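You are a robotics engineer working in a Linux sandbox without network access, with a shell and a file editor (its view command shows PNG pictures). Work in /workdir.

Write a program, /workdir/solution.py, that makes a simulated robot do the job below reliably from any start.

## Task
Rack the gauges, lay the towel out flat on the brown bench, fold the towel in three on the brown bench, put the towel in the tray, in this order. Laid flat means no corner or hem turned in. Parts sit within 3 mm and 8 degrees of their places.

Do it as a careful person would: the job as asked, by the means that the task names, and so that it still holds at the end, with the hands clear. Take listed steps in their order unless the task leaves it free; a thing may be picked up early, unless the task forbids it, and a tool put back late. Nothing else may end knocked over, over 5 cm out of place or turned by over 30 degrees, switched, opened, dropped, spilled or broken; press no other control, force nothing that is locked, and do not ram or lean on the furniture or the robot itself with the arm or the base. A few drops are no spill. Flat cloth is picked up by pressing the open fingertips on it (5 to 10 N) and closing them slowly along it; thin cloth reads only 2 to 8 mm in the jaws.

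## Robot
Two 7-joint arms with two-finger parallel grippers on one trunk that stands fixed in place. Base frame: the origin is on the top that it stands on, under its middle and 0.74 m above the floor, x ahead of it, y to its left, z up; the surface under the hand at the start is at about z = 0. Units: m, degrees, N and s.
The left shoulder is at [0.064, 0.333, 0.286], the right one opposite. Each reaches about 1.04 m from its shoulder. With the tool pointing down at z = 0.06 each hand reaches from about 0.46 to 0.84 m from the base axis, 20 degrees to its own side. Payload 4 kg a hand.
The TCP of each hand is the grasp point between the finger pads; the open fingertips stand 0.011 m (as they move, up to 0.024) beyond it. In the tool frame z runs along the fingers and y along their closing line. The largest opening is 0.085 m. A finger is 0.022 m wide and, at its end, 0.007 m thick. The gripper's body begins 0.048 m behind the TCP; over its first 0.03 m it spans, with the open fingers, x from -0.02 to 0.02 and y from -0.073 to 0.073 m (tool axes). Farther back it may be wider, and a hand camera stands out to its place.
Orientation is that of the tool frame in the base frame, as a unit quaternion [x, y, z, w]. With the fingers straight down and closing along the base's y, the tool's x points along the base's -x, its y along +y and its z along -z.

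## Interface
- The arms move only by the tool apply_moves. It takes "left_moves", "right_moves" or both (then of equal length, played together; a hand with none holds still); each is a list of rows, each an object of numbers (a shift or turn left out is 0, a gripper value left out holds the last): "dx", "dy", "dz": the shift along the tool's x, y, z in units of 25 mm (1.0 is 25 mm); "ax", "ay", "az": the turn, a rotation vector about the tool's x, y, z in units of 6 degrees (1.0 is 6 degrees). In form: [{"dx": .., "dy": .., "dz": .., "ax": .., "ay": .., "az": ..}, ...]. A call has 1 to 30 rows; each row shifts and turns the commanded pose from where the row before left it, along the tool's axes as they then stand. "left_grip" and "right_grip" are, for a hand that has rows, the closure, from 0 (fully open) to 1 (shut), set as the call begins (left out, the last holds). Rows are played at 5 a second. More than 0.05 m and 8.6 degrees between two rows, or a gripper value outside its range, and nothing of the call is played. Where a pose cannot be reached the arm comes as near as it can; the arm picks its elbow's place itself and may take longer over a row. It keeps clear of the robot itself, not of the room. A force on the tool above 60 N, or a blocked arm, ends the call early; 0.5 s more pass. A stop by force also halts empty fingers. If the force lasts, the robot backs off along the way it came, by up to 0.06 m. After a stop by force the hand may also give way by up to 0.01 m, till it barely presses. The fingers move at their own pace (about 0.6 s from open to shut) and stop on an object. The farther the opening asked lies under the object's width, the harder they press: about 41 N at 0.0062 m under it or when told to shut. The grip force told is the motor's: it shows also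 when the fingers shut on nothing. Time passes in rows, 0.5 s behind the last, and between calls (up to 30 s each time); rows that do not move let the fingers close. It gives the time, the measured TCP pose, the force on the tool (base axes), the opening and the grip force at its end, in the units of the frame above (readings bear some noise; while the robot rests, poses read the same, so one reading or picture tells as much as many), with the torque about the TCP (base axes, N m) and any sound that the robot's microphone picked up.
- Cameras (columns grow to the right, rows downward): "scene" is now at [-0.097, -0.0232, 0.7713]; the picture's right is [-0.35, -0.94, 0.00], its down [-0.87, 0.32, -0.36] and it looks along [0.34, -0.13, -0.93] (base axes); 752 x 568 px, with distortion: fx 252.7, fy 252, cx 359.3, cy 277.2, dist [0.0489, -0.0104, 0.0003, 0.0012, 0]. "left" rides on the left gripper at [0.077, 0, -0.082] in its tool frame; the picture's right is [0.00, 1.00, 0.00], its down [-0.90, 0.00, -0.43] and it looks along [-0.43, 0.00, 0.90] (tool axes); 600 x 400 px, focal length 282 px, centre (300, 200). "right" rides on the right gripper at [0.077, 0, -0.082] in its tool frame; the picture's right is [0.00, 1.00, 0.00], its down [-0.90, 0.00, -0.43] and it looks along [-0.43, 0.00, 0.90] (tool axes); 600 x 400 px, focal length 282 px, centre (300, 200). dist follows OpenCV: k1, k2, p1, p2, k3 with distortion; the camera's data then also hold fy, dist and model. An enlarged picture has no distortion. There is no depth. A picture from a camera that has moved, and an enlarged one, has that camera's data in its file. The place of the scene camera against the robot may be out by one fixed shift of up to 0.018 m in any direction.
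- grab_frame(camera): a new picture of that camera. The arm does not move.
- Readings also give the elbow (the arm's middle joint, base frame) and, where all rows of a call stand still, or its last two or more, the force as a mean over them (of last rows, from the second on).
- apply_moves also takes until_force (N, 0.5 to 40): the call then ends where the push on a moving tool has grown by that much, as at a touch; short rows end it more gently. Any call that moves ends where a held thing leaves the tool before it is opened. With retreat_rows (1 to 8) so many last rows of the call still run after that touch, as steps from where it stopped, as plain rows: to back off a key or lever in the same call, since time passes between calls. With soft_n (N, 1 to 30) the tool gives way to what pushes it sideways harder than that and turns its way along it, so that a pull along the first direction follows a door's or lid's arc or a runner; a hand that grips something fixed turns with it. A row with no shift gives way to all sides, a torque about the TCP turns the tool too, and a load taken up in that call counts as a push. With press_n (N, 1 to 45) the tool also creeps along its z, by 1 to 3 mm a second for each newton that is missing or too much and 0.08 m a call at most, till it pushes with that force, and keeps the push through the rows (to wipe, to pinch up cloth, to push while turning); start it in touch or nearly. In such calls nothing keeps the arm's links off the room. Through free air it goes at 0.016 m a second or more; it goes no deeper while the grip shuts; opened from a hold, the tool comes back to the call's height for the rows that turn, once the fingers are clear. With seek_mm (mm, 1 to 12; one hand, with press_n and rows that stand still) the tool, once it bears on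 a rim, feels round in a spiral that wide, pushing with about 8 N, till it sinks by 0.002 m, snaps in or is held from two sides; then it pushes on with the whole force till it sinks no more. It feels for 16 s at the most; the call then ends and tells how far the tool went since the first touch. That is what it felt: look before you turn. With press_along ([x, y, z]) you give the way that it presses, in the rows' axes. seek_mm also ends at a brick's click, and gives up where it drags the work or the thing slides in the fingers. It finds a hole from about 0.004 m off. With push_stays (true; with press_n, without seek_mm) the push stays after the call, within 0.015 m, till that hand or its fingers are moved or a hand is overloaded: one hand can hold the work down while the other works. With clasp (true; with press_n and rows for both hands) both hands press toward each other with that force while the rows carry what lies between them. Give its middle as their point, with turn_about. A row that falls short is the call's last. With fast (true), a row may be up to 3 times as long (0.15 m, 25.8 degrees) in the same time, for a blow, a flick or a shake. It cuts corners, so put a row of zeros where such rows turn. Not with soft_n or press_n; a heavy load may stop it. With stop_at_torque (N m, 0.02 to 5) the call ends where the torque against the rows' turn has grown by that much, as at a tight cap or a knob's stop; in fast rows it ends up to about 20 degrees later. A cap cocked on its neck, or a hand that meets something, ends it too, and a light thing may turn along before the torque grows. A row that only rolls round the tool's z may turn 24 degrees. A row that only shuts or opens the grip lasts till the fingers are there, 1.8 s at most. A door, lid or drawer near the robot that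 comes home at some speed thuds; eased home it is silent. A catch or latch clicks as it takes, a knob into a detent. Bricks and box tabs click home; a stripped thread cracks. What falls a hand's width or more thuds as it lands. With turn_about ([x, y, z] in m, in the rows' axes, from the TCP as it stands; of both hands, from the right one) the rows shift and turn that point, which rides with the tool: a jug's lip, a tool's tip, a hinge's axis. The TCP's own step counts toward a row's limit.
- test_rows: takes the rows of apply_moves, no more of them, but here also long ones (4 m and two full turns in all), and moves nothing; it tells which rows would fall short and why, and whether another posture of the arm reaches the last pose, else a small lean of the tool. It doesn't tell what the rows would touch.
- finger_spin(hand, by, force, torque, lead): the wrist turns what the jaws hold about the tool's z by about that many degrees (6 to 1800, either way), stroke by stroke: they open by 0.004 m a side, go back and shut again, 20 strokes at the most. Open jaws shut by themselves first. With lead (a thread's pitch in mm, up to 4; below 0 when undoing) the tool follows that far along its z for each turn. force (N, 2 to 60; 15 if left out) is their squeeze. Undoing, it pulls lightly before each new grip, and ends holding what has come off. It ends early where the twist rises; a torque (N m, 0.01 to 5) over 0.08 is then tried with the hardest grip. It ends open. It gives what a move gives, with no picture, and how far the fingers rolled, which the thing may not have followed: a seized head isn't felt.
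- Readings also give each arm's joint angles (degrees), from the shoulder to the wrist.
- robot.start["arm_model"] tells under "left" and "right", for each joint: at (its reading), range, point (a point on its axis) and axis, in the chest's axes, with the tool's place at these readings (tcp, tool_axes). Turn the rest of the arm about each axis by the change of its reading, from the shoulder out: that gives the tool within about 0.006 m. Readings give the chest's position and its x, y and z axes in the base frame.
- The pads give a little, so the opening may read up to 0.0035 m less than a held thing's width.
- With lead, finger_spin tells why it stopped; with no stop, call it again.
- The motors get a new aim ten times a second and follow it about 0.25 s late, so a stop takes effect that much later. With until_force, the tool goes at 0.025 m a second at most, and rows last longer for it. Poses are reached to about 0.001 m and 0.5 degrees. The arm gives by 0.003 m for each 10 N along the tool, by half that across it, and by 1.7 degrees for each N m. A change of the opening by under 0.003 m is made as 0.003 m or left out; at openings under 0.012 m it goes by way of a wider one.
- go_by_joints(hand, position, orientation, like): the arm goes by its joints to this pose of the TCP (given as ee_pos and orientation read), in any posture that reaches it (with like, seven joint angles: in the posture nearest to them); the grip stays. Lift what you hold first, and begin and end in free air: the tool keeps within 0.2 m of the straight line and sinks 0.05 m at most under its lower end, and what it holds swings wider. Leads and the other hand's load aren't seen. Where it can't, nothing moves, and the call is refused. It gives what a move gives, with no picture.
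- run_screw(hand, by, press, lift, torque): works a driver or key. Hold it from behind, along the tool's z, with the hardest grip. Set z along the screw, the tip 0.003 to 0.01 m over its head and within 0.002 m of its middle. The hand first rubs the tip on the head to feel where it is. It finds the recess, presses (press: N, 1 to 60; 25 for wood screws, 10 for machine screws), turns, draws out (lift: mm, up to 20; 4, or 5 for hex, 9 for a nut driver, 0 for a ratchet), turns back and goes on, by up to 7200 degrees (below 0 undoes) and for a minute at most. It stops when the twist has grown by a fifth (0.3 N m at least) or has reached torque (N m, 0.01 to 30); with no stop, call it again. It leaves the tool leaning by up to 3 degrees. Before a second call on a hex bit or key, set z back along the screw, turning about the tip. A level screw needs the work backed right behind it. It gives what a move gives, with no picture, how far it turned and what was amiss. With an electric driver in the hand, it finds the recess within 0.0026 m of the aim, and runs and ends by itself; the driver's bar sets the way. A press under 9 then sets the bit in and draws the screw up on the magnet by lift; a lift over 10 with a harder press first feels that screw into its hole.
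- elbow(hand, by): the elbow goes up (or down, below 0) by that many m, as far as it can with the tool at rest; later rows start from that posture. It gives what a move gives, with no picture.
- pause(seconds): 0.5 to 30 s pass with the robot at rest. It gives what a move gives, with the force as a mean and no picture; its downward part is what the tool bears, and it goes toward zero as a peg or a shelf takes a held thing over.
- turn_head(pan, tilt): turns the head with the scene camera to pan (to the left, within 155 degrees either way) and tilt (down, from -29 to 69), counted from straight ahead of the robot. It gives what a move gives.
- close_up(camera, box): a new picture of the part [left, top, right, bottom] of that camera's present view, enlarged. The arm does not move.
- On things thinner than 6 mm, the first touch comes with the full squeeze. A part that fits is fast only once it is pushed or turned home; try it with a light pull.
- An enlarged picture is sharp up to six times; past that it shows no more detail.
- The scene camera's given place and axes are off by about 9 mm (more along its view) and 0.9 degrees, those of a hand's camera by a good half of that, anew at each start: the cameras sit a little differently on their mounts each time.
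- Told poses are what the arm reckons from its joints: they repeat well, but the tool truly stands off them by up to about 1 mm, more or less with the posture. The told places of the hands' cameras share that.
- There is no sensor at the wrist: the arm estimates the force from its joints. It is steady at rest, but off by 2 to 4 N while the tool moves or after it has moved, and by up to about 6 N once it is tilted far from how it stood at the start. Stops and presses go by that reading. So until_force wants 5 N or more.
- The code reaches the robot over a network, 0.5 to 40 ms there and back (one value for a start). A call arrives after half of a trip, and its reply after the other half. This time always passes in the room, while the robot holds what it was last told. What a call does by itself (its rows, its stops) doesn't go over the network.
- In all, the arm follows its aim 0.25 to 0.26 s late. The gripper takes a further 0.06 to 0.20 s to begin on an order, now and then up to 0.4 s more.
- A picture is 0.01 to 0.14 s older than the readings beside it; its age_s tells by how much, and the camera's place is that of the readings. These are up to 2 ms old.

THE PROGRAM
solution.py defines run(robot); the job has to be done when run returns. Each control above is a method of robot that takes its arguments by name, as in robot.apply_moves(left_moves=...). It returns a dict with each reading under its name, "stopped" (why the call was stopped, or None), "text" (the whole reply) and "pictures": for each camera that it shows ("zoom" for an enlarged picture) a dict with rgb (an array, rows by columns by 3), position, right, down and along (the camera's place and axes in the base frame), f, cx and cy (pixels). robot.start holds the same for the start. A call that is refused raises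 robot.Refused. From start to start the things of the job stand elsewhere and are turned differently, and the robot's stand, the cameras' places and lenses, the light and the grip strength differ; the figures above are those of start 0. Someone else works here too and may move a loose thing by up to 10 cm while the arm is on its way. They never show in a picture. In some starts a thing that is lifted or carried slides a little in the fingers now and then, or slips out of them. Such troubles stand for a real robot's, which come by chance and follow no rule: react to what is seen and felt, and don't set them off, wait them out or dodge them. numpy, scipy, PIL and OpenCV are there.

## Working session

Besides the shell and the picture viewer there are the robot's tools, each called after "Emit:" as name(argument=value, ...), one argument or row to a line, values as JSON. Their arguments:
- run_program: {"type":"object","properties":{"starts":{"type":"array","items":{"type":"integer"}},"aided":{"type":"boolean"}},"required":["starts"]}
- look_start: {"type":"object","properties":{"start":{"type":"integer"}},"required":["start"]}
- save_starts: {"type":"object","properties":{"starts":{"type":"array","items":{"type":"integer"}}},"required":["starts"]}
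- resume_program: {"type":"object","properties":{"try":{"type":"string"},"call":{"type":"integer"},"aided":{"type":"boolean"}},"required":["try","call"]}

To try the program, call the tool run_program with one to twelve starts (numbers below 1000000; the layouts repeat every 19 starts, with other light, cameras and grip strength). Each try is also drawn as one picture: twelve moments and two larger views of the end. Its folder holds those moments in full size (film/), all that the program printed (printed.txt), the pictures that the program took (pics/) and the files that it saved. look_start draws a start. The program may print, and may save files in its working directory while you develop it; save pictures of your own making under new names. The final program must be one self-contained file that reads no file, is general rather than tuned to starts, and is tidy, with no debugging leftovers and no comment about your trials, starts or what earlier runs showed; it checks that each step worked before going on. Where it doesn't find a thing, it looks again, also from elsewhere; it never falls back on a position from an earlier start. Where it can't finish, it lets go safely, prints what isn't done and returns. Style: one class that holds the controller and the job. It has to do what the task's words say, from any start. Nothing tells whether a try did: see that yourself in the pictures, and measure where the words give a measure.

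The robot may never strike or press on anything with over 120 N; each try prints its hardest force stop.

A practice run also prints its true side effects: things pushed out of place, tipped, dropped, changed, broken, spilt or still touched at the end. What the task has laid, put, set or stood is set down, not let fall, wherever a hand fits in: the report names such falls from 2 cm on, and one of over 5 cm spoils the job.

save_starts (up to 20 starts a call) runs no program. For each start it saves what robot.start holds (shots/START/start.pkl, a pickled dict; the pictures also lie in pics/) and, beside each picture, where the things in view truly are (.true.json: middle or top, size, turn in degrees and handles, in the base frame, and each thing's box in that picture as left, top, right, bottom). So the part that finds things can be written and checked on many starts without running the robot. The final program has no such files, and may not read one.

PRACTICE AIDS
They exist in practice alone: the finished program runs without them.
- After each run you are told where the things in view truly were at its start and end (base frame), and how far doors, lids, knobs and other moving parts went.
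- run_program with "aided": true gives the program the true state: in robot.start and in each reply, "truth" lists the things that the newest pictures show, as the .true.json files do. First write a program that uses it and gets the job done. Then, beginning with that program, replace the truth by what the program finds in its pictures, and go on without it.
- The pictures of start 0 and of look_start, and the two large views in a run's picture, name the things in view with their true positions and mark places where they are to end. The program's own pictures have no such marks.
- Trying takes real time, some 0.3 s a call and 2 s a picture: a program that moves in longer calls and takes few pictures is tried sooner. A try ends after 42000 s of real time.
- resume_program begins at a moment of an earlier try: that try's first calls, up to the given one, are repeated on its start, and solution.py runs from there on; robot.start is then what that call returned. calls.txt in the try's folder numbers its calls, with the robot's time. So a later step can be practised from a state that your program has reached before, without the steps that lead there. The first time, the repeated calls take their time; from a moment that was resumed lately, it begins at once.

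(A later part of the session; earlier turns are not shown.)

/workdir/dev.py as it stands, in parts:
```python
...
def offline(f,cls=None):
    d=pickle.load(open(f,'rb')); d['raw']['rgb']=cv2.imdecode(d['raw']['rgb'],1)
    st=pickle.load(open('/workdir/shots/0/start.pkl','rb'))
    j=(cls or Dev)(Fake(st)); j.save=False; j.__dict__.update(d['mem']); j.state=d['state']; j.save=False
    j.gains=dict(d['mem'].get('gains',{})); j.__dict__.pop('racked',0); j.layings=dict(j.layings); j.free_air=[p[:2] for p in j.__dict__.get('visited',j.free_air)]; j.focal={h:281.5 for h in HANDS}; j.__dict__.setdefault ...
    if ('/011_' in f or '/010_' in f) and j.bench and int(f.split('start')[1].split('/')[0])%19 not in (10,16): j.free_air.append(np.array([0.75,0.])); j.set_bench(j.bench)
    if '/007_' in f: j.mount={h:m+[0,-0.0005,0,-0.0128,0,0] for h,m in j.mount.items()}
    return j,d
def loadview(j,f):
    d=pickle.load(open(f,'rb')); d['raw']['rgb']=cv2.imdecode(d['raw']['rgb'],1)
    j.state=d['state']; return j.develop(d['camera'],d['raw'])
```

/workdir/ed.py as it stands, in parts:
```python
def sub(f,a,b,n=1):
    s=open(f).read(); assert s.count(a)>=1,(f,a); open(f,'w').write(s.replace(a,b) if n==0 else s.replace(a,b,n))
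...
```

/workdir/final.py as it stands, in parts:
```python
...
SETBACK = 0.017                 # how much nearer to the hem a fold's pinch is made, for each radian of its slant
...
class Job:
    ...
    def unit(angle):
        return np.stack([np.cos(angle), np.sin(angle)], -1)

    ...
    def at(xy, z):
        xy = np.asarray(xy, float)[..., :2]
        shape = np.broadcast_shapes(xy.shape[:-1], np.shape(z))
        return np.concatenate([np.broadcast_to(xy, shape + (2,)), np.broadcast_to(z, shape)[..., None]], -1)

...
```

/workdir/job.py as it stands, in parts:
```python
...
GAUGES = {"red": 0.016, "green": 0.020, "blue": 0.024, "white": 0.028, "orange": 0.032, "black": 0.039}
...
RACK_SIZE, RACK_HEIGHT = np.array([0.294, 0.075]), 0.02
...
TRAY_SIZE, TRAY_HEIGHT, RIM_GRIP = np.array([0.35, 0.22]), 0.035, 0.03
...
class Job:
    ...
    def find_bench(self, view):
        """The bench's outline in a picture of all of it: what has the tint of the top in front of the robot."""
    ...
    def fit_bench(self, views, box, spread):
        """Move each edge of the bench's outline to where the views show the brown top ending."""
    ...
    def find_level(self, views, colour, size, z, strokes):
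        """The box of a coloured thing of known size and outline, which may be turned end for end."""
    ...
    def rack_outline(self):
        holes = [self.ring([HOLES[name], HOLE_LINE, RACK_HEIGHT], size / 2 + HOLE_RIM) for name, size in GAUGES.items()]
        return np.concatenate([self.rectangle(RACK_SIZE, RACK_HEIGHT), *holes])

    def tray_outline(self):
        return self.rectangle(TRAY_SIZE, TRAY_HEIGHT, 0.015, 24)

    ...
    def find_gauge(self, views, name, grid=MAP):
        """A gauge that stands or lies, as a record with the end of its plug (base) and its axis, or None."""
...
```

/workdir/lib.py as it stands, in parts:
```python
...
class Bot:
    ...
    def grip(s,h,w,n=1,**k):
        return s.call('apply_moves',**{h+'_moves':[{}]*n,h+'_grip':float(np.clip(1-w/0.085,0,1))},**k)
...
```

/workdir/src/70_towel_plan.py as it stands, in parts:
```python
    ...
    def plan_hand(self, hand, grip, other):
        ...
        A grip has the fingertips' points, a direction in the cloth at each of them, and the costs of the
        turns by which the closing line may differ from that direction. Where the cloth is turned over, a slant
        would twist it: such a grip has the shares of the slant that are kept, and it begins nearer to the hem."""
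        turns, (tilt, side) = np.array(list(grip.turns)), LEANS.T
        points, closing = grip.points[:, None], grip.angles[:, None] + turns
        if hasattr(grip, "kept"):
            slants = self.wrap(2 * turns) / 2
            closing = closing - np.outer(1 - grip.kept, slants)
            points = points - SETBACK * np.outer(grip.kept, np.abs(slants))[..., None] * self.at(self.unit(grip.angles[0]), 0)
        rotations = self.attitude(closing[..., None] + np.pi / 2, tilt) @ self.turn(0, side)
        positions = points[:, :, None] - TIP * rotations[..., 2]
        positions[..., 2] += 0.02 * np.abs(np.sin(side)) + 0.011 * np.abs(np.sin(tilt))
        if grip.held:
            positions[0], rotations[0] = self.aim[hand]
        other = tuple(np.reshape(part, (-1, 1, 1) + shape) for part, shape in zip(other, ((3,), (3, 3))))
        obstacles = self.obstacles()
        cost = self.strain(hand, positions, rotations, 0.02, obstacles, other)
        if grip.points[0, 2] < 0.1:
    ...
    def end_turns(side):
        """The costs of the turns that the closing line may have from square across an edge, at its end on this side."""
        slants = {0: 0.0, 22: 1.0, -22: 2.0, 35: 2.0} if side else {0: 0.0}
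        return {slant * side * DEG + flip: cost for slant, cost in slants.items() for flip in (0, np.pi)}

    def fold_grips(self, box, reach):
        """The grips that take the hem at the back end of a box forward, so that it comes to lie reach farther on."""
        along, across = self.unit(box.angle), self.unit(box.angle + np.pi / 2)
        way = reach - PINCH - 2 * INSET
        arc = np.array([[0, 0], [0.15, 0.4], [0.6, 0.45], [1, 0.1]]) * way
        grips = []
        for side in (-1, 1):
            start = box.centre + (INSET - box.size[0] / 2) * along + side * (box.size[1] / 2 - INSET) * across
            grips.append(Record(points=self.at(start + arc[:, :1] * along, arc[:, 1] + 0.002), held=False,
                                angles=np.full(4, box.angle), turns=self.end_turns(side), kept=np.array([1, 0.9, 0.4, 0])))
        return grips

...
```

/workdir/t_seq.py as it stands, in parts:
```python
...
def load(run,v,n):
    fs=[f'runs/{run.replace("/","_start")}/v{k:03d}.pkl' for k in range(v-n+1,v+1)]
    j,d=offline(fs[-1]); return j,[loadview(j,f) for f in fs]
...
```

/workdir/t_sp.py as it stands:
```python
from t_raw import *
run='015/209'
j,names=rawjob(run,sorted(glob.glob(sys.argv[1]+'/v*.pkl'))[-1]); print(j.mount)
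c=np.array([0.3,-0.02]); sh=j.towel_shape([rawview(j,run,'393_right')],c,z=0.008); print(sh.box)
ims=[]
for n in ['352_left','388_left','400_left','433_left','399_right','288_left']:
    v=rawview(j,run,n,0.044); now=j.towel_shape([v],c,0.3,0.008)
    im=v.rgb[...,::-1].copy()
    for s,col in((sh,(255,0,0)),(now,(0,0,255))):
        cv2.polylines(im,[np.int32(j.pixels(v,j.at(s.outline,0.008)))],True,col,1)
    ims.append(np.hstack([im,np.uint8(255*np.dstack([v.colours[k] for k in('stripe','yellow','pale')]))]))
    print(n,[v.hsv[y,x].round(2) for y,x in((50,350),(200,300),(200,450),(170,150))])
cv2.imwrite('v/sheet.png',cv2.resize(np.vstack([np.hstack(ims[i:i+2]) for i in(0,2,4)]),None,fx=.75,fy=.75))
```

```bash
cd /workdir; python3 - <<'E'
from ed import *
sub('src/30_camera.py','** 0.75','** 0.65')
sub('src/70_towel_plan.py','''            points = points - SETBACK * np.outer(grip.kept, np.abs(slants))[..., None] * self.at(self.unit(grip.angles[0]), 0)
''','''            setbacks = SETBACK * np.outer(grip.kept, np.abs(slants))
            points = points - setbacks[..., None] * self.at(self.unit(grip.angles[0]), 0.0)
''')
sub('src/70_towel_plan.py','''                                angles=np.full(4, box.angle), turns=self.end_turns(side), kept=np.array([1, 0.9, 0.4, 0])))''','''                                angles=np.full(4, box.angle), turns=self.end_turns(side),
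                                kept=np.array([1, 0.9, 0.4, 0])))''')
E
./build.sh; python3 make.py; awk 'length>120' final.py; python3 t_sp.py runs/014_start101; cat t_find.py; cat t_wb.py; cat t_dry.py
```

```text
2060 lines; over 120/125/130: [0, 0, 0]
{'left': array([-0.002 ,  0.0009,  0.0054,  0.0022,  0.0057,  0.0026]), 'right': array([-0.0015, -0.0002, -0.0026,  0.0131, -0.0086,  0.0061])}
namespace(centre=array([ 0.3058, -0.0045]), size=array([0.3003, 0.287 ]), angle=1.3081668316839694)
352_left [array([44.93,  0.79,  1.55], dtype=float32), array([20.83,  0.44,  0.69], dtype=float32), array([22.71,  0.42,  0.91], dtype=float32), array([47.58,  0.71,  1.98], dtype=float32)]
388_left [array([46.08,  0.78,  1.56], dtype=float32), array([21.04,  0.42,  0.77], dtype=float32), array([23.59,  0.43,  1.03], dtype=float32), array([20.51,  0.41,  1.09], dtype=float32)]
400_left [array([45.74,  0.8 ,  1.52], dtype=float32), array([25.18,  0.44,  0.74], dtype=float32), array([21.9 ,  0.4 ,  0.99], dtype=float32), array([21.98,  0.41,  1.06], dtype=float32)]
433_left [array([51.74,  0.08,  1.79], dtype=float32), array([21.36,  0.43,  0.8 ], dtype=float32), array([24.63,  0.46,  0.81], dtype=float32), array([46.93,  0.68,  1.89], dtype=float32)]
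399_right [array([20.9 ,  0.32,  1.03], dtype=float32), array([44.73,  0.77,  1.27], dtype=float32), array([51.09,  0.07,  1.78], dtype=float32), array([47.38,  0.73,  1.67], dtype=float32)]
288_left [array([47.3 ,  0.73,  1.82], dtype=float32), array([23.33,  0.38,  1.  ], dtype=float32), array([23.92,  0.38,  0.87], dtype=float32), array([19.71,  0.36,  1.12], dtype=float32)]
from dev import *
import glob,json
from t_view import sheet
def truth(s):
    T={}
    for f in glob.glob(f'/workdir/runs/007_start{s}/v*.pkl'):
        for t in pickle.load(open(f,'rb'))['state']['truth']: T.setdefault(t['name'],t)
    return T
def crop(j,vs,n,g,txt,held=False):
    v=j.best_views(vs,g.base+np.array([[.01],[.035],[.06]])*g.axis)[0]
    P=j.pixels(v,j.gauge_outline(n,g.base[None],g.axis,v,held))[0]; c=P.mean((0,1)); k=200/max(60,1.5*np.ptp(P.reshape(-1,2),axis=0).max())
    im=cv2.warpAffine(v.rgb,np.array([[k,0,150-k*c[0]],[0,k,100-k*c[1]]]),(300,200),flags=cv2.INTER_CUBIC)
    for a,b in (P-c)*k+[150,100]: cv2.line(im,tuple(np.int32(a*16)),tuple(np.int32((a+.6*(b-a))*16)),(0,255,255),1,cv2.LINE_AA,4)
    cv2.putText(im,txt,(3,16),0,.6,(255,0,255),2); return im
if __name__=='__main__':
  ims=[]
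  for r,s,a,b in [('008',0,4,9),('008',3,4,8),('008',10,4,5),('008',16,4,8)]+[('007',s,4,9) for s in (6,9,14,17)]:
    fs=sorted(glob.glob(f'runs/{r}_start{s}/v*.pkl')); j,d=offline(fs[b-1]); T=truth(s); t0=time.time()
    vs=[loadview(j,f) for f in fs[a-1:b]]
    j.tray=j.find_level(vs,'blue',TRAY_SIZE,TRAY_HEIGHT,j.tray_outline()); j.rack=j.find_level(vs,'wood',RACK_SIZE,RACK_HEIGHT,j.rack_outline()); t1=time.time()
    o=[]
    for n in GAUGES:
        c=np.array(T[n+' plug gauge']['centre']); j.mistaken=[]
        g=j.find_gauge(vs,n); o.append('%s %.0f %.2f%s'%(n[:3],1000*np.linalg.norm(g.base[:2]-c[:2]),g.score,'' if g.axis[2]==1 else 'L') if g else n+' NONE')
        if g and g.score<0.33: ims.append(crop(j,vs,n,g,f'{s} '+o[-1]))
    t2=time.time()
    for k,n in enumerate(GAUGES):
        if k not in(2,3,5): continue
        c=np.array(T[n+' plug gauge']['centre']); j.mistaken=[c+[x,y,0] for x in np.arange(-.06,.061,.02) for y in np.arange(-.06,.061,.02)]
        g=j.find_gauge(vs,n); o[k]+=' (%.2f%s)'%(g.score,'' if g.axis[2]==1 else 'L') if g else ''
        if g and g.score>0.22: ims.append(crop(j,vs,n,g,f'{s} F {n} %.2f'%g.score))
    print(r,s,j.rack.centre,' | '.join(o),round(t1-t0),round(t2-t1),flush=True)
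  sheet(ims[:30],6,250,'v/sheet.png')
from dev import *
import glob
rows=[]
for r in sorted(glob.glob('runs/01[0124]_start*'),key=lambda r:(int(r.split('start')[1])%19,r)):
    fs=sorted(glob.glob(r+'/v*.pkl')); got={}
    for f in fs[40:][::-1]:
        d=pickle.load(open(f,'rb'))
        if d['who'].startswith('sight_pinch') and d['camera'] not in got:
            j,d=offline(f); v=loadview(j,f)
            y=j.morph(j.colour(v,'yellow')>0.5,cv2.MORPH_ERODE,3); 
            near=j.morph(y,cv2.MORPH_CLOSE,14)&~j.morph(y,cv2.MORPH_DILATE,5)&(v.hsv[...,1]<0.3)&(v.free>0)
            h,s,_=np.moveaxis(v.hsv,-1,0)
            b=j.morph((h>5)&(h<36)&(s>0.13)&(s<0.6)&(v.free>0),cv2.MORPH_ERODE,4)
            if near.sum()>200 and b.sum()>20000 and y.sum()>10000:
                got[d['camera']]=[np.median(v.rgb[m].astype(float),0) for m in (b,y,near)]
        if len(got)==2: break
    for c,x in got.items():
        x=np.array(x); rows.append(x)
        hsv=cv2.cvtColor(np.float32(x[None]/255),cv2.COLOR_RGB2HSV)[0]
        print(r[5:],c[0],' '.join('%3.0f %.2f %.2f |'%tuple(q) for q in hsv))
pickle.dump(np.array(rows),open('v/wb.pkl','wb'))
X=np.log(np.array(rows)); C=X-X[...,1:2]
print('mean',C.mean(0),'\nstd',C.std(0)); print('std after bench wb',(C-C[:,:1]).std(0)); print('half',(C-0.7*C[:,:1]).std(0))
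from t_seq import *
class Stop(Exception): pass
for run,v,n in (('010/43',41,2),('010/40',47,2),('010/38',60,2),('010/46',49,2),('010/48',46,2),('010/54',46,2),('010/42',50,2)):
    j,vs=load(run,v,n); j.layings={}; j.set_bench(j.bench); j.last_holds=np.full((1,2),9.); sh=j.towel_shape(vs,j.heap.mean(0)); t=time.time(); j.homes=j.find_homes()
    out=[]; j.note=lambda *a: out.append(' '.join(str(x) for x in a)) if a[0] in('chosen','fold','stow') else out.append(a[0][0]+str(a[-1] if a[0]=='laying' else a[1]))
    def pinch(*a): raise Stop
    j.pinch=pinch; j.find_tray=lambda:0
    try: j.spread_towel(sh)
    except Stop: pass
    print(run,round(time.time()-t,1),round(j.homes[0].cost,1),*out)
out.clear()
try: j.fold_towel(sh)
except Stop: print(out)
for j.by_end in 0,1:
  for a in (np.pi/2,-np.pi/2):
    box=Record(centre=sh.box.centre,angle=a+j.by_end*np.pi/2,size=np.array([0.15,0.28])[::1-2*j.by_end]); print(j.by_end,a,[round(j.plan_grips([j.stowing_grip(box,j.tray.angle+t+j.by_end*np.pi/2)])[0],1) for t in (np.pi/2,-np.pi/2)])
```

View /workdir/v/sheet.png

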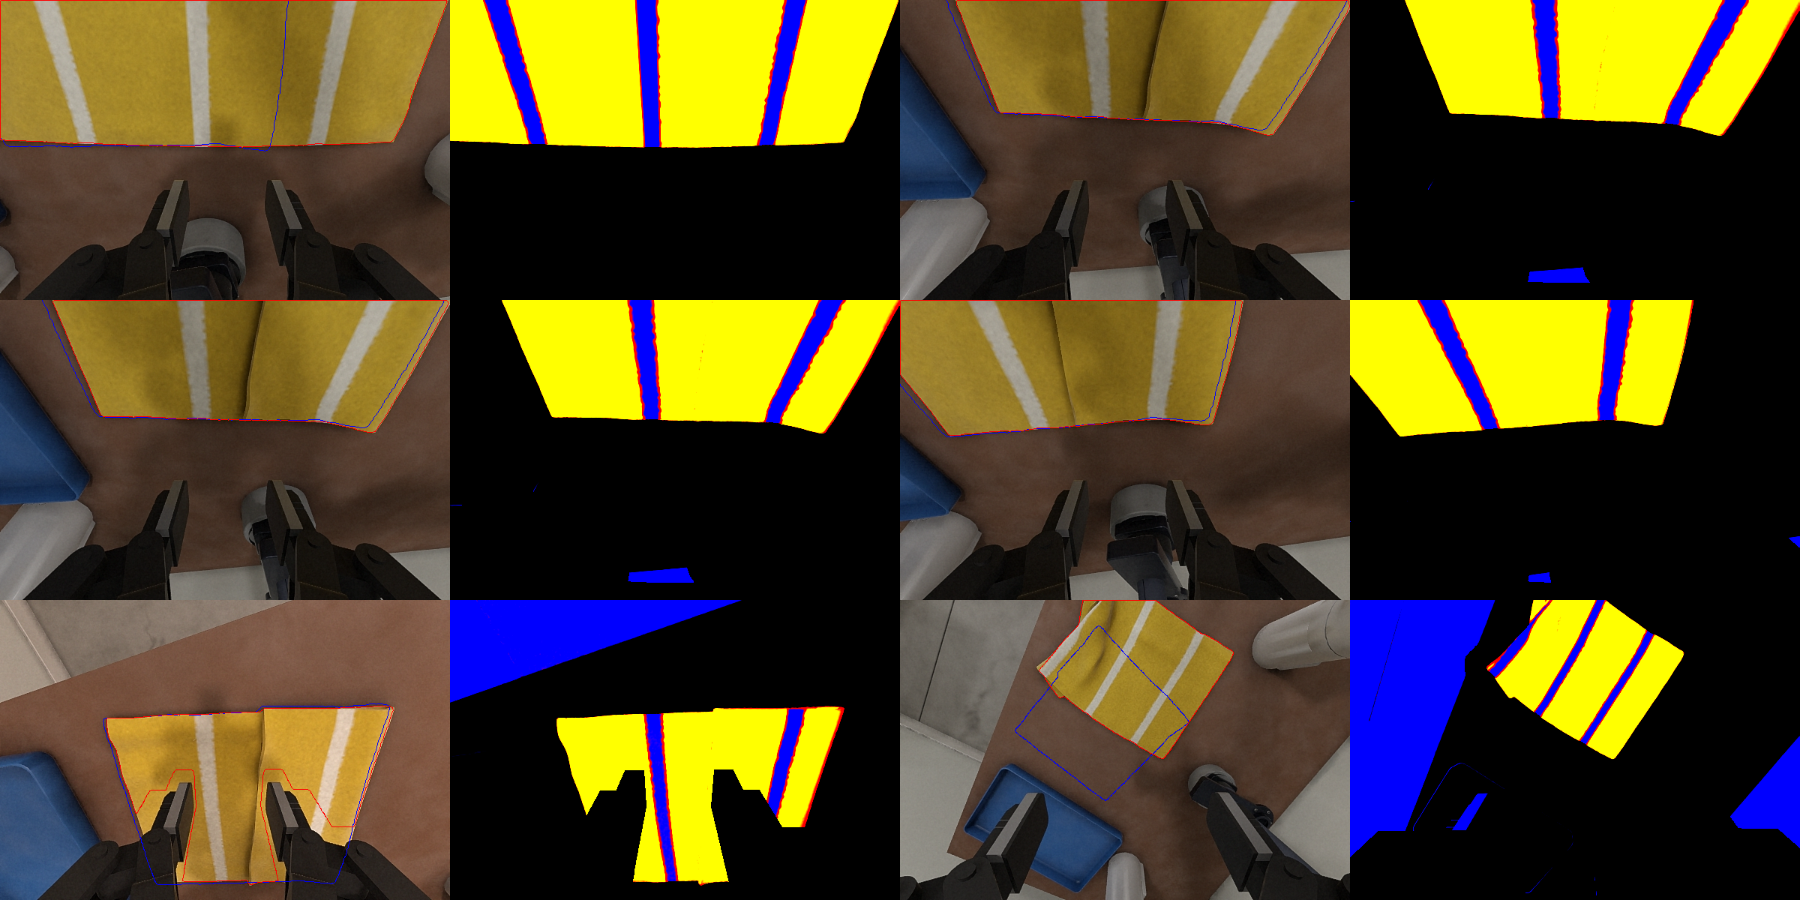

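```bash
cd /workdir; nproc; cat > t_wb2.py <<'E'
from dev import *
import glob,multiprocessing as mp
cv2.setNumThreads(1)
def one(a):
    r,wb=a
    fs=sorted(glob.glob(r+'/v*.pkl')); D=[pickle.load(open(f,'rb')) for f in fs[:30]]
    who=[d['who'] for d in D]; T={}
    for d in D[:18]:
        for t in d['state'].get('truth') or []: T.setdefault(t['name'],t)
    sv=[i for i,w in enumerate(who) if w.startswith('look_round')]
    sv=[i for k,i in enumerate(sv) if i==sv[0]+k]
    j,_=offline(fs[sv[-1]]); 
    j.gains={} if wb else {c:np.float32([1,1,1]) for c in('left','right','scene')}
    vs=[loadview(j,f) for f in fs[:sv[-1]+1]]
    sc=[v for v in vs if v.camera=='scene'][-1]; b=j.find_bench(sc)
    b2=j.fit_bench([v for v in vs[2:sv[0]] if v.camera!='scene'],b,0.025) if b else None
    vs=[vs[i] for i in sv]
    j.rack=j.find_level(vs,'wood',RACK_SIZE,RACK_HEIGHT,j.rack_outline()); j.tray=j.find_level(vs,'blue',TRAY_SIZE,TRAY_HEIGHT,j.tray_outline())
    o=['b %.2f %.2f %.0f'%(b.score,b2.score,1000*np.abs(np.sort(b2.size)-np.sort(j.bench.size)).max()) if b else 'NOBENCH']
    for n,x in (('rack',j.rack),('tray',j.tray)):
        t=[t for k,t in T.items() if n in k]
        o.append('%s %.0f %.2f'%(n[0],1000*np.linalg.norm(x.centre-t[0]['centre'][:2]) if t else -1,x.score) if x else n+' NONE')
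    for n in GAUGES:
        t=T.get(n+' plug gauge'); g=j.find_gauge(vs,n) if j.rack else None
        o.append('%s %2.0f %.2f%s'%(n[:3],1000*np.linalg.norm(g.base[:2]-t['centre'][:2]) if t else -1,g.score,' ' if g.axis[2]==1 else 'L') if g else n[:3]+' NONE    ')
    return '%-13s %d '%(r[5:],wb)+'|'.join(o)
if __name__=='__main__':
    R=sorted(glob.glob('runs/01[24]_start*'))
    with mp.Pool(int(sys.argv[1])) as p:
        for l in p.imap(one,[(r,w) for r in R for w in(0,1)]): print(l,flush=True)
E
OMP_NUM_THREADS=1 OPENBLAS_NUM_THREADS=1 timeout 570 python3 t_wb2.py $(nproc)
```

```text
2multiprocessing.pool.RemoteTraceback: 
"""
Traceback (most recent call last):
  File "/workdir/t_wb2.py", line 22, in one
    o.append('%s %.0f %.2f'%(n[0],1000*np.linalg.norm(x.centre-t[0]['centre'][:2]) if t else -1,x.score) if x else n+' NONE')
                                                               ~~~~^^^^^^^^^^
KeyError: 'centre'
"""

The above exception was the direct cause of the following exception:

Traceback (most recent call last):
  File "/workdir/t_wb2.py", line 30, in <module>
    for l in p.imap(one,[(r,w) for r in R for w in(0,1)]): print(l,flush=True)
             ~~~~~~^^^^^^^^^^^^^^^^^^^^^^^^^^^^^^^^^^^^^^
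KeyError: 'centre'
```

```bash
cd /workdir; python3 - <<'E'
from dev import *
d=pickle.load(open('runs/014_start96/v010.pkl','rb'))
for t in d['state']['truth']: print({k:v for k,v in t.items() if k!='box'})
E
```

```text
{'name': 'red plug gauge', 'centre': [0.412, -0.247, 0.03], 'size': [0.016, 0.016, 0.06], 'yaw': -120.0, 'tilt': 0, 'foot_top_z': [0.0, 0.06]}
{'name': 'green plug gauge', 'centre': [0.349, -0.336, 0.03], 'size': [0.02, 0.02, 0.06], 'yaw': 67.0, 'tilt': 0, 'foot_top_z': [0.0, 0.06]}
{'name': 'blue plug gauge', 'centre': [0.317, -0.104, 0.03], 'size': [0.024, 0.024, 0.06], 'yaw': -162.0, 'tilt': 0, 'foot_top_z': [0.0, 0.06]}
{'name': 'white plug gauge', 'centre': [0.472, -0.171, 0.03], 'size': [0.028, 0.028, 0.06], 'yaw': -97.0, 'tilt': 0, 'foot_top_z': [0.0, 0.06]}
{'name': 'orange plug gauge', 'centre': [0.434, -0.394, 0.03], 'size': [0.032, 0.032, 0.06], 'yaw': -122.0, 'tilt': 0, 'foot_top_z': [0.0, 0.06]}
{'name': 'black plug gauge', 'centre': [0.46, -0.01, 0.03], 'size': [0.039, 0.039, 0.06], 'yaw': -155.0, 'tilt': 0, 'foot_top_z': [0.0, 0.06]}
{'name': 'towel', 'centre': [0.335, 0.159, 0.019], 'corners': [[0.491, 0.269, 0.005], [0.244, 0.233, 0.032], [0.231, 0.095, 0.009], [0.39, 0.071, 0.014]], 'top_z': 0.061, 'own_corners': [[0.37, 0.056, 0.003], [0.289, 0.147, 0.003], [0.303, 0.153, 0.061], [0.491, 0.269, 0.005]], 'lies_open': 0.33}
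{'name': 'brown bench', 'top': [0.145, 0.13, 0.0], 'size': [1.38, 0.73], 'yaw': 90.0}
{'name': 'tray', 'top': [0.19, 0.55, 0.004], 'size': [0.214, 0.344], 'yaw': 80.0}
{'name': 'blue tray', 'centre': [0.19, 0.55, 0.018], 'size': [0.22, 0.35, 0.035], 'yaw': 80.0, 'tilt': 0, 'foot_top_z': [0.0, 0.035]}
```

```bash
cd /workdir; sed -i "s/t=\[t for k,t in T.items() if n in k\]/t=[t for k,t in T.items() if n in k and 'centre' in t]/" t_wb2.py; OMP_NUM_THREADS=1 OPENBLAS_NUM_THREADS=1 timeout 570 python3 t_wb2.py 2
```

```text
012_start78   0 b 0.34 0.18 0|r -1 0.77|t 3 0.59|red  4 0.43 |gre  2 0.63 |blu  4 0.66 |whi  3 0.71 |ora  4 0.65 |bla  3 0.69 
012_start78   1 b 0.33 0.19 1|r -1 0.77|t 3 0.59|red  4 0.43 |gre  2 0.63 |blu  4 0.66 |whi  3 0.71 |ora  4 0.65 |bla  3 0.69 
012_start79   0 b 0.41 0.18 0|r -1 0.69|t 5 0.39|red  4 0.48 |gre  4 0.50 |blu  1 0.39 |whi  1 0.71 |ora  2 0.70 |bla  5 0.67 
012_start79   1 b 0.40 0.18 1|r -1 0.69|t 5 0.39|red  4 0.48 |gre  4 0.50 |blu  1 0.38 |whi  1 0.71 |ora  2 0.70 |bla  5 0.67 
012_start82   0 b 0.38 0.20 2|r -1 0.71|t 2 0.58|red  5 0.48 |gre  2 0.53 |blu  3 0.56 |whi  2 0.65 |ora  1 0.64 |bla  2 0.62 
012_start82   1 b 0.39 0.20 6|r -1 0.71|t 2 0.56|red  5 0.48 |gre  2 0.53 |blu  3 0.56 |whi  2 0.65 |ora  1 0.64 |bla  2 0.62 
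012_start85   0 b 0.43 0.19 2|r -1 0.78|t 2 0.57|red  4 0.65 |gre  4 0.56 |blu  2 0.61 |whi  6 0.71 |ora  2 0.67 |bla  1 0.71 
012_start85   1 b 0.42 0.19 3|r -1 0.78|t 3 0.57|red  4 0.65 |gre  4 0.56 |blu  2 0.61 |whi  6 0.71 |ora  2 0.67 |bla  1 0.71 
012_start86   0 b 0.35 0.17 15|r -1 0.51|t 2 0.41|red  2 0.54 |gre  5 0.47 |blu  3 0.63 |whi  6 0.70 |ora  4 0.67 |bla  4 0.65 
012_start86   1 b 0.34 0.17 21|r -1 0.51|t 2 0.41|red  2 0.54 |gre  5 0.47 |blu  3 0.63 |whi  6 0.70 |ora  4 0.67 |bla  4 0.65 
012_start87   0 b 0.37 0.19 6|r -1 0.69|t 3 0.57|red  4 0.44 |gre  2 0.45 |blu  1 0.67 |whi  2 0.64 |ora  0 0.68 |bla  4 0.60 
012_start87   1 b 0.37 0.19 4|r -1 0.69|t 3 0.57|red  4 0.44 |gre  2 0.45 |blu  1 0.67 |whi  2 0.64 |ora  0 0.68 |bla  4 0.60 
012_start89   0 b 0.39 0.17 1|r -1 0.47|t 2 0.56|red  6 0.46 |gre  8 0.53 |blu  6 0.70 |whi  2 0.67 |ora  3 0.69 |bla  4 0.66 
012_start89   1 b 0.39 0.17 6|r -1 0.47|t 2 0.56|red  6 0.46 |gre  8 0.53 |blu  6 0.70 |whi  2 0.67 |ora  3 0.69 |bla  4 0.66 
012_start90   0 b 0.37 0.19 1|r -1 0.71|t 6 0.52|red  3 0.45 |gre  3 0.51 |blu  2 0.61 |whi 12 0.68 |ora  3 0.54 |bla  2 0.61 
012_start90   1 b 0.38 0.19 9|r -1 0.71|t 6 0.52|red  3 0.45 |gre  3 0.51 |blu  2 0.62 |whi  2 0.71 |ora  4 0.59 |bla  2 0.61 
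012_start91   0 b 0.42 0.19 1|r -1 0.73|t 3 0.51|red  2 0.45 |gre  4 0.49 |blu  3 0.72 |whi  2 0.68 |ora  1 0.65 |bla  2 0.66 
012_start91   1 b 0.40 0.19 3|r -1 0.73|t 3 0.51|red  2 0.45 |gre  4 0.49 |blu  3 0.72 |whi  2 0.68 |ora  1 0.65 |bla  2 0.66 
012_start92   0 b 0.33 0.20 8|r -1 0.70|t 6 0.55|red  2 0.61 |gre  2 0.57 |blu  3 0.60 |whi  1 0.72 |ora  5 0.64 |bla  0 0.69 
012_start92   1 b 0.33 0.20 18|r -1 0.70|t 6 0.55|red  2 0.61 |gre  2 0.57 |blu  3 0.60 |whi  1 0.72 |ora  5 0.64 |bla  0 0.69 
012_start93   0 b 0.41 0.20 8|r -1 0.64|t 3 0.52|red  2 0.48 |gre  3 0.49 |blu  2 0.61 |whi  3 0.69 |ora  2 0.64 |bla  3 0.62 
012_start93   1 b 0.41 0.20 3|r -1 0.64|t 3 0.52|red  2 0.48 |gre  3 0.49 |blu  2 0.61 |whi  3 0.69 |ora  2 0.64 |bla  3 0.62 
012_start94   0 b 0.40 0.20 5|r -1 0.79|t 1 0.57|red  1 0.56 |gre  1 0.59 |blu  1 0.64 |whi  1 0.65 |ora  1 0.67 |bla  2 0.72 
012_start94   1 b 0.40 0.20 7|r -1 0.79|t 1 0.57|red  1 0.56 |gre  1 0.59 |blu  1 0.64 |whi  1 0.65 |ora  1 0.67 |bla  2 0.72 
014_start100  0 b 0.44 0.19 0|r -1 0.70|t 4 0.55|red  5 0.48 |gre  5 0.48 |blu  4 0.64 |whi  2 0.68 |ora  1 0.64 |bla  2 0.62 
014_start100  1 b 0.44 0.19 2|r -1 0.70|t 4 0.55|red  5 0.48 |gre  5 0.48 |blu  4 0.64 |whi  2 0.68 |ora  1 0.64 |bla  2 0.62 
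014_start101  0 b 0.40 0.19 1|r -1 0.55|t 6 0.51|red  6 0.60 |gre  3 0.56 |blu  5 0.62 |whi  7 0.68 |ora  4 0.70 |bla  5 0.69 
014_start101  1 b 0.40 0.19 4|r -1 0.55|t 6 0.51|red  6 0.60 |gre  3 0.56 |blu  5 0.62 |whi  7 0.68 |ora  4 0.70 |bla  5 0.69 
014_start102  0 b 0.41 0.18 8|r -1 0.51|t 4 0.64|red  6 0.45 |gre  5 0.47 |blu  4 0.49 |whi  5 0.63 |ora  7 0.55 |bla  5 0.59 
014_start102  1 b 0.41 0.18 19|r -1 0.51|t 5 0.64|red  6 0.45 |gre  5 0.47 |blu  4 0.49 |whi  5 0.63 |ora  7 0.55 |bla  5 0.59 
014_start104  0 b 0.44 0.19 2|r -1 0.55|t 1 0.48|red  8 0.59 |gre  7 0.55 |blu  6 0.60 |whi  6 0.64 |ora  7 0.64 |bla  5 0.68 
014_start104  1 b 0.44 0.19 3|r -1 0.55|t 1 0.48|red  8 0.59 |gre  7 0.55 |blu  6 0.60 |whi  6 0.64 |ora  7 0.64 |bla  5 0.68 
014_start105  0 b 0.30 0.17 0|r -1 0.45|t 5 0.38|red 12 0.50 |gre  6 0.49 |blu  4 0.62 |whi  4 0.61 |ora  3 0.59 |bla  4 0.65 
014_start105  1 b 0.35 0.17 2|r -1 0.45|t 5 0.38|red 12 0.50 |gre  6 0.49 |blu  4 0.62 |whi  4 0.62 |ora  5 0.62 |bla  4 0.65 
014_start110  0 b 0.40 0.18 4|r -1 0.78|t 4 0.54|red  2 0.49 |gre  3 0.51 |blu  2 0.66 |whi  2 0.71 |ora  1 0.67 |bla  1 0.69 
014_start110  1 b 0.39 0.19 10|r -1 0.78|t 4 0.54|red  2 0.49 |gre  3 0.51 |blu  2 0.66 |whi  2 0.71 |ora  1 0.67 |bla  1 0.69 
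014_start111  0 b 0.32 0.20 18|r -1 0.69|t 6 0.55|red  0 0.50 |gre  0 0.50 |blu  4 0.62 |whi  1 0.68 |ora  3 0.64 |bla  2 0.63 
014_start111  1 b 0.32 0.20 14|r -1 0.69|t 6 0.66|red  0 0.50 |gre  0 0.50 |blu  4 0.64 |whi  1 0.68 |ora  3 0.64 |bla  2 0.63 
014_start112  0 b 0.39 0.19 4|r -1 0.72|t 3 0.51|red  1 0.44 |gre  4 0.42 |blu  2 0.56 |whi  3 0.56 |ora  2 0.58 |bla  3 0.58 
014_start112  1 b 0.37 0.19 15|r -1 0.72|t 3 0.51|red  1 0.44 |gre  4 0.42 |blu  2 0.56 |whi  3 0.56 |ora  2 0.58 |bla  3 0.58 
014_start95   0 b 0.37 0.21 130|r -1 0.71|t 3 0.54|red  0 0.48 |gre  1 0.45 |blu  1 0.55 |whi  1 0.67 |ora  2 0.66 |bla  2 0.62 
014_start95   1 b 0.40 0.21 130|r -1 0.71|t 3 0.54|red  0 0.48 |gre  1 0.45 |blu  1 0.55 |whi  1 0.67 |ora  2 0.66 |bla  2 0.62 
014_start96   0 b 0.33 0.18 3|r -1 0.63|t 2 0.48|red  3 0.43 |gre  5 0.46 |blu  5 0.57 |whi  4 0.65 |ora  4 0.64 |bla  2 0.66 
014_start96   1 b 0.35 0.18 9|r -1 0.63|t 2 0.48|red  3 0.43 |gre  5 0.46 |blu  5 0.57 |whi  4 0.65 |ora  4 0.64 |bla  2 0.66 
014_start98   0 b 0.35 0.18 7|r -1 0.72|t 5 0.38|red  1 0.53 |gre  3 0.63 |blu  2 0.45 |whi  3 0.72 |ora  3 0.67 |bla  6 0.66 
014_start98   1 b 0.38 0.18 8|r -1 0.72|t 5 0.38|red  1 0.53 |gre  3 0.63 |blu  3 0.47 |whi  3 0.72 |ora  3 0.67 |bla  6 0.66 
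014_start99   0 b 0.38 0.19 0|r -1 0.74|t 1 0.56|red  3 0.58 |gre  2 0.57 |blu  1 0.62 |whi  2 0.69 |ora  2 0.67 |bla  2 0.73 
014_start99   1 b 0.38 0.19 1|r -1 0.74|t 1 0.56|red  3 0.58 |gre  2 0.57 |blu  1 0.62 |whi  2 0.69 |ora  2 0.67 |bla  2 0.73 
```

```bash
cd /workdir; python3 - <<'E'
from dev import *
import glob
j,d=offline(sorted(glob.glob('runs/014_start95/v*.pkl'))[20]); print(j.bench)
for f in sorted(glob.glob('runs/014_start95/v*.pkl'))[:12]:
    for t in pickle.load(open(f,'rb'))['state']['truth']:
        if 'bench' in t['name']: print(t)
E
ls runs/015_start207; sed -n 185,215p runs/015_start207/calls.txt | cut -c1-250; cat lg.sh tw.sh wrapper.py
```

```text
namespace(centre=array([ 0.3016, -0.0678]), size=array([1.2302, 0.6453]), angle=1.1692273207695545)
{'name': 'brown bench', 'top': [0.145, -0.17, 0.0], 'size': [1.38, 0.73], 'yaw': 90.0}
{'name': 'brown bench', 'top': [0.145, -0.17, 0.0], 'size': [1.38, 0.73], 'yaw': 90.0}
{'name': 'brown bench', 'top': [0.145, -0.17, 0.0], 'size': [1.38, 0.73], 'yaw': 90.0}
{'name': 'brown bench', 'top': [0.145, -0.17, 0.0], 'size': [1.38, 0.73], 'yaw': 90.0}
{'name': 'brown bench', 'top': [0.145, -0.17, 0.0], 'size': [1.38, 0.73], 'yaw': 90.0}
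{'name': 'brown bench', 'top': [0.145, -0.17, 0.0], 'size': [1.38, 0.73], 'yaw': 90.0}
{'name': 'brown bench', 'top': [0.145, -0.17, 0.0], 'size': [1.38, 0.73], 'yaw': 90.0}
{'name': 'brown bench', 'top': [0.145, -0.17, 0.0], 'size': [1.38, 0.73], 'yaw': 90.0}
{'name': 'brown bench', 'top': [0.145, -0.17, 0.0], 'size': [1.38, 0.73], 'yaw': 90.0}
{'name': 'brown bench', 'top': [0.145, -0.17, 0.0], 'size': [1.38, 0.73], 'yaw': 90.0}
{'name': 'brown bench', 'top': [0.145, -0.17, 0.0], 'size': [1.38, 0.73], 'yaw': 90.0}
{'name': 'brown bench', 'top': [0.145, -0.17, 0.0], 'size': [1.38, 0.73], 'yaw': 90.0}
calls.txt
film
film.png
pics
printed.txt
solution.py
185 404.2 s apply_moves
186 405.1 s apply_moves
187 408.2 s apply_moves
188 409.5 s apply_moves
189 410.8 s apply_moves
190 411.8 s apply_moves
191 417.8 s go_by_joints
192 421.0 s go_by_joints
193 422.2 s apply_moves
194 422.2 s grab_frame
195 426.8 s go_by_joints
196 428.4 s apply_moves
197 431.7 s go_by_joints
198 436.1 s go_by_joints
199 437.1 s apply_moves
200 437.1 s grab_frame
201 437.3 s grab_frame
202 438.8 s apply_moves
203 440.9 s apply_moves
204 443.1 s apply_moves
205 449.2 s apply_moves
206 450.2 s apply_moves
207 453.4 s apply_moves
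208 454.7 s apply_moves
209 455.8 s apply_moves
210 456.8 s apply_moves
211 459.0 s go_by_joints
212 462.0 s go_by_joints
213 465.2 s go_by_joints
214 466.4 s apply_moves
215 466.4 s grab_frame
#!/bin/bash
# lg.sh run/start [grep -v pattern]
cat /workdir/runs/${1/\//_start}/log.txt | grep -v "${2:-ready}" | sed -e 's/namespace//g; s/np.float..//g; s/array//g; s/stopped in row . (.* hand): the force on the tool changed.*/TOUCH/; s/axis=(\[0., 0., 1.\]), //; s/\(\.[0-9][0-9][0-9]\)[0-9]*/\1/g; s/  */ /g; s/ w[0-9]* / /; s/; the commanded pose.*//' | cut -c1-${W:-170}
#!/bin/bash
# compact towel-phase digest
python3 - "$@" <<'PY'
import sys,re,os
for s in sys.argv[1:]:
    out=[]; on=False
    for l in open('runs/%s/log.txt'%s.replace('/','_start')):
        m=re.match(r'\[(\d+)s w(\d+) c(\d+) v(\d+)\] (.*)',l)
        if not m:
            if 'Error' in l: out.append(l.strip()[:70])
            continue
        t=re.sub(r'np.float64|array|namespace|[()\[\],\x27]','',m[5]).split(); k=t[0]
        f=lambda x,n=0:('%.*f'%(n,1000*float(x)))
        if k=='variant': out.append('/'.join(t[1:]))
        if k in('gauges','GAUGES'): out.append('G%s@%s'%('ok' if k=='gauges' else 'FAIL',m[1])); on=True
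        if k=='!!': out.append('!'+' '.join(t[1:4] if t[1]!='refused' else ['ref']+t[-4:])[:45])
        if not on: continue
        if k=='towel': out.append('\n  c%s v%s a%s'%(m[3],m[4],t[-2][:4]))
        if k=='TRUE': out.append('T'+t[1])
        if k=='chosen': out.append('%s:%s%s %s'%(t[1],t[2][:4],'e' if t[3]=='True' else 'p',''.join(x[0] if x.isalpha() else x for x in t[4:])))
        if k=='pinched': out.append('P'+'/'.join(f(x) for x in t[1::2]))
        if k=='span': out.append('sp'+f(t[1]))
        if k=='laid' and float(t[1])<0.0012 or k=='laid' and len(t)>12 and float(t[5])<0.0012: out.append('LOST')
        if k=='carried': out.append('car'+'/'.join(f(x) for x in t[1:]))
        if k=='sight' and (float(t[4])>0.006 or abs(float(t[2]))+abs(float(t[3]))>0.02): out.append('sight?'+'/'.join(f(x) for x in t[2:5]))
        if k=='flat?': out.append('flat?'+'/'.join(f(x) for x in t[1:]))
        if k=='folded?': out.append('fold%s?'%t[1]+'/'.join(f(x) for x in t[2:]))
        if k=='stowed?': out.append('STOWED?'+'/'.join(f(x) for x in t[1:]))
        if k=='slid': out.append('slid'+f(t[1]))
        if k=='ERROR': out.append('ERROR')
        if k=='done': out.append('done@%s w%s'%(m[1],m[2]))
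        if k in('FLAT','FOLDED','STOWED','raised','fold','stow'): out.append(k if k!='STOWED' else k+f(t[1]))
    print('==',s,*out)
PY
import sys; sys.path.insert(0,'/workdir')
from dev import *
def run(robot):
    j=Dev(robot); j.run(); j.log('done')
```

```bash
cd /workdir; ./tw.sh $(ls -d runs/014_start* | sed 's/runs\///; s/_start/\//') | cut -c1-220 | grep -v "^$" | head -120
```

```text
== 014/100 !stopped in row Gok@202 
  c124 v39 a0.31 T0.31 3.8:0.28p r180l270 P4/5 sp414 !None right hand !None right hand !None right hand 
  c150 v42 a0.88 T0.91 1.4:0.44e l292r90 P5/5 
  c172 v46 a0.97 T0.98 flat?439/273/6/6/-2 0.5:0.44e r90l270 P3/5 
  c192 v49 a0.98 T0.99 flat?440/276/4/6/40 FLAT fold P4/4 car4/4 
  c211 v52 a0.66 T0.69 fold2?295/278/5/3/1000 fold P6/5 car6/5 
  c232 v55 a0.32 T0.32 fold1?140/280/28/8/1000 slid3 stow P7/10 car6/9 
  c269 v62 a0.36 T0.38 STOWED?-12/294/172/369 Gok@586 slid3 done@615 w3029
== 014/101 !stopped in row !ref 0.093 0.093 travel put_gauge !ref 0.093 0.093 travel put_gauge !ref 0.093 0.093 travel put_gauge Gok@265 slid3 
  c173 v53 a0.29 T0.29 5.4:0.44p l90r270 P3/7 sp410 
  c207 v60 a0.79 T0.82 3.4:0.44p r270l270 P4/6 sp459 
  c232 v64 a0.96 T0.99 flat?434/275/4/5/23 FLAT fold P5/4 car5/4 
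  c257 v68 a0.64 T0.67 fold2?280/280/10/8/1009 fold P4/6 car4/6 
  c276 v71 a0.34 T0.36 fold1?150/287/6/8/1001 slid3 stow P8/7 car8/7 
  c316 v78 a0.34 T0.35 STOWED?-24/294/155/347 Gok@670 slid3 done@704 w3463
== 014/102 Gok@196 slid3 
  c141 v42 a0.29 T0.29 3.9:0.28p r90l270 P3/7 sp284 
  c169 v46 a0.83 T0.82 0.9:0.44e r270l90 P5/6 
  c193 v50 a0.86 T0.87 1.5:0.44e l0r270 P7/6 
  c217 v54 a0.85 T0.85 1.3:0.44e r90l270 P5/10 
  c241 v58 a0.84 T0.84 1.2:0.44e l270r248 P8/4 
  c265 v62 a0.84 T0.84 1.2:0.44e r90l270 P5/9 
  c289 v66 a0.85 T0.84 1.0:0.28e r270l90 P5/4 
  c314 v70 a0.99 T0.99 flat?438/280/12/5/15 FLAT fold P7/6 car7/6 
  c333 v73 a0.66 T0.67 fold2?292/279/21/5/1000 fold P4/4 car4/4 
  c354 v76 a0.35 T0.36 fold1?153/287/18/6/1000 stow P14/14 car14/14 
  c379 v81 a0.31 T0.32 STOWED?-16/293/148/312 Gok@842 slid3 done@878 w4573
== 014/104 !joints stopped right Gok@235 slid3 
  c166 v49 a0.31 T0.32 3.1:0.28p r112l270 P8/5 sp394 !None right hand !None right hand !None right hand 
  c195 v53 a0.78 T0.82 1.9:0.44e l90r270 P4/4 
  c219 v57 a0.94 T0.96 0.3:0.44e r270l270 P6/4 
  c243 v61 a0.96 T0.99 flat?431/276/2/7/43 FLAT fold P4/4 car4/4 
  c267 v65 a0.64 T0.68 fold2?284/278/11/5/1002 fold P4/4 car4/4 
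  c287 v68 a0.34 T0.36 fold1?150/285/13/8/999 stow P7/12 car8/12 
  c314 v73 a0.33 T0.32 STOWED?-24/297/146/332 Gok@677 slid3 done@715 w3503
== 014/105 !joints stopped left !stopped in row Gok@241 
  c133 v39 a0.30 T0.31 4.7:0.28p l90r270 P4/7 sp286 
  c157 v42 a0.80 T0.82 1.3:0.44e r270l270 P6/3 
  c177 v45 a0.85 T0.85 1.8:0.44e l270r90 P6/4 
  c197 v48 a0.84 T0.84 0.8:0.44e r90l270 P4/7 
  c217 v51 a0.83 T0.84 1.9:0.44e l270r90 P7/4 
  c237 v54 a0.86 T0.87 0.5:0.44e r90l270 P6/6 
  c261 v58 a0.96 T0.98 flat?433/275/0/8/27 FLAT fold P4/4 car4/4 
  c280 v61 a0.64 T0.67 fold2?284/280/15/5/1000 fold P4/4 car4/4 
  c299 v64 a0.31 T0.32 fold1?138/284/5/8/999 stow P14/8 car11/7 
  c326 v69 a0.30 T0.31 STOWED?-17/297/138/309 Gok@720 done@726 w3851
== 014/110 Gok@198 
  c126 v39 a0.31 T0.32 3.0:0.28p r0l90 P8/4 !stopped in row sp358 raised raised !None left hand !ref 0.004 -0.027 travel rest 
  c154 v42 a0.35 T0.36 3.7:0.44p l90r270 P4/6 sp469 
  c177 v45 a0.58 T0.59 4.1:0.44p r270l90 P6/4 sp438 
  c200 v48 a0.60 T0.62 2.0:0.28e l0r0 P4/4 
  c222 v51 a0.95 T0.97 flat?438/270/7/16/13 0.5:0.44e l90r270 P4/4 
  c244 v55 a0.96 T0.99 flat?436/274/5/8/14 FLAT fold P4/4 car4/4 
  c263 v58 a0.65 T0.69 fold2?292/278/9/5/1000 fold P6/6 car6/6 
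  c282 v61 a0.31 T0.32 fold1?137/285/18/5/1000 slid3 stow P7/9 car5/9 !None right hand 
  c321 v68 a0.35 T0.37 STOWED?-23/287/165/352 Gok@707 slid3 done@738 w4302
== 014/111 Gok@212 
  c126 v39 a0.31 T0.29 6.1:0.0e l45 P7 
  c144 v41 a0.48 T0.47 3.7:0.44p r90l270 P4/5 sp385 
  c170 v45 a0.98 T0.98 flat?440/275/13/8/15 FLAT fold P4/4 car4/4 
  c190 v48 a0.68 T0.68 fold2?297/282/10/7/1004 fold P4/5 car4/5 
  c210 v51 a0.36 T0.35 fold1?152/290/11/4/1005 slid3 stow P12/10 car12/10 
  c246 v58 a0.35 T0.37 STOWED?-21/287/168/355 Gok@531 slid3 done@562 w2787
== 014/112 Gok@221 
  c138 v43 a0.32 T0.33 3.8:0.28p r0l90 P7/6 !stopped in row sp359 raised raised !None left hand 
  c168 v46 a0.24 T0.25 4.2:0.44p l90r90 P6/5 sp364 
  c191 v49 a0.74 T0.75 3.7:0.44e l0r0 P4/4 
  c213 v53 a0.64 T0.65 1.0:0.28e l90r0 P4/5 
  c235 v57 a0.98 T0.98 flat?437/279/10/9/8 FLAT fold P4/4 car4/4 
  c254 v60 a0.66 T0.68 fold2?295/279/7/3/1000 fold P5/4 car5/4 
  c274 v63 a0.32 T0.33 fold1?141/283/27/7/999 slid3 stow P8/14 car6/14 
  c311 v70 a0.34 T0.35 STOWED?-16/290/167/343 Gok@694 slid3 done@725 w3823
== 014/95 Gok@187 slid3 
  c139 v41 a0.30 T0.29 5.3:0.28p r90l270 P3/9 sp273 
  c166 v45 a0.77 T0.78 2.3:0.44e r270l90 P6/4 
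  c190 v49 a0.79 T0.81 0.8:0.28e l270r90 P8/4 
  c214 v53 a0.89 T0.92 1.1:0.44e l90r270 P4/4 
  c238 v57 a0.93 T0.94 1.1:0.28e l270r90 P5/4 
  c262 v61 a0.92 T0.94 0.9:0.44e l90r270 P4/4 
  c286 v65 a0.92 T0.94 1.4:0.28e l270r90 P6/4 
  c310 v69 a0.88 T0.9 1.2:0.44e l90r270 P4/4 
  c334 v73 a0.92 T0.94 1.4:0.28e l270r90 P4/4 
  c358 v77 a0.87 T0.9 0.7:0.44e l90r270 P4/4 
  c382 v81 a0.93 T0.95 1.4:0.28e l270r90 P4/4 
  c406 v85 a0.87 T0.89 0.8:0.44e l90r270 P4/4 
  c430 v89 a0.93 T0.95 1.4:0.28e l270r90 P6/4 
  c454 v93 a0.89 T0.91 1.0:0.44e l270r270 P4/4 
  c478 v97 a0.93 T0.94 1.1:0.28e l270r90 P4/4 
  c502 v101 a0.86 T0.89 0.6:0.44e l90r270 P4/4 
  c526 v105 a0.93 T0.94 1.1:0.28e l270r90 P4/6 
  c550 v109 a0.86 T0.88 1.0:0.44e l90r270 P4/4 
  c574 v113 a0.93 T0.95 1.4:0.28e l270r90 P6/4 
  c598 v117 a0.87 T0.9 1.1:0.44e l270r270 P4/4 
  c622 v121 a0.93 T0.95 1.2:0.28e l270r90 P4/4 
  c646 v125 a0.87 T0.9 1.0:0.44e l90r270 P4/4 
  c670 v129 a0.93 T0.95 1.3:0.28e l270r90 P4/4 
  c694 v133 a0.87 T0.9 0.8:0.44e l90r270 P4/4 ERROR raise RuntimeError(reason) RuntimeError: the towel doesn't come to lie flat ERROR raise RuntimeError(reason) RuntimeError: the tray can't be slid back done@1478 w8659
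== 014/96 !stopped in row Gok@208 
  c126 v39 a0.32 T0.33 3.6:0.28p r0l90 P8/4 !stopped in row sp351 raised raised 
  c153 v43 a0.81 T0.81 2.2:0.44e l292r270 P4/6 
  c176 v47 a0.92 T0.93 0.0:0.44e r270l90 P4/4 
  c196 v50 a0.98 T1.0 flat?438/275/2/5/19 FLAT fold P4/5 car4/5 
  c217 v53 a0.65 T0.67 fold2?288/279/18/4/1000 fold P6/4 car6/4 
  c238 v56 a0.33 T0.34 fold1?143/286/9/8/1003 slid3 stow P7/8 car7/8 
  c276 v63 a0.34 T0.34 STOWED?-26/297/150/340 Gok@589 slid3 done@630 w2982
== 014/98 Gok@215 slid3 
  c144 v42 a0.40 T0.4 2.8:0.28p l90r0 P4/4 sp253 
  c171 v46 a0.97 T0.99 flat?434/275/15/9/14 FLAT fold P3/4 car3/4 
  c192 v49 a0.66 T0.69 fold2?294/276/17/6/1006 fold P4/6 car4/4 
  c212 v52 a0.33 T0.34 fold1?140/288/50/14/1028 
  c214 v53 a0.34 T0.34 0.4:0.28e r0l90 P7/6 
  c236 v56 a0.35 T0.35 3.8:0.44p r270l90 P6/4 sp328 
  c271 v63 a0.66 T0.67 3.1:0.44e l292r90 P3/5 
  c291 v66 a0.75 T0.76 1.3:0.28e r0l90 P6/4 
  c313 v69 a0.97 T1.0 flat?435/278/10/7/30 FLAT fold P4/3 car4/3 
  c333 v72 a0.65 T0.67 fold2?291/278/11/4/1000 fold P2/6 car2/6 
  c352 v75 a0.33 T0.34 fold1?148/278/4/5/1000 slid3 stow P7/9 car7/8 
  c388 v82 a0.33 T0.33 STOWED?-24/284/164/331 Gok@910 slid3 done@939 w5072
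== 014/99 !stopped in row !joints stopped right Gok@273 
  c162 v50 a0.29 T0.29 4.7:0.44p l90r270 P4/3 sp438 
```

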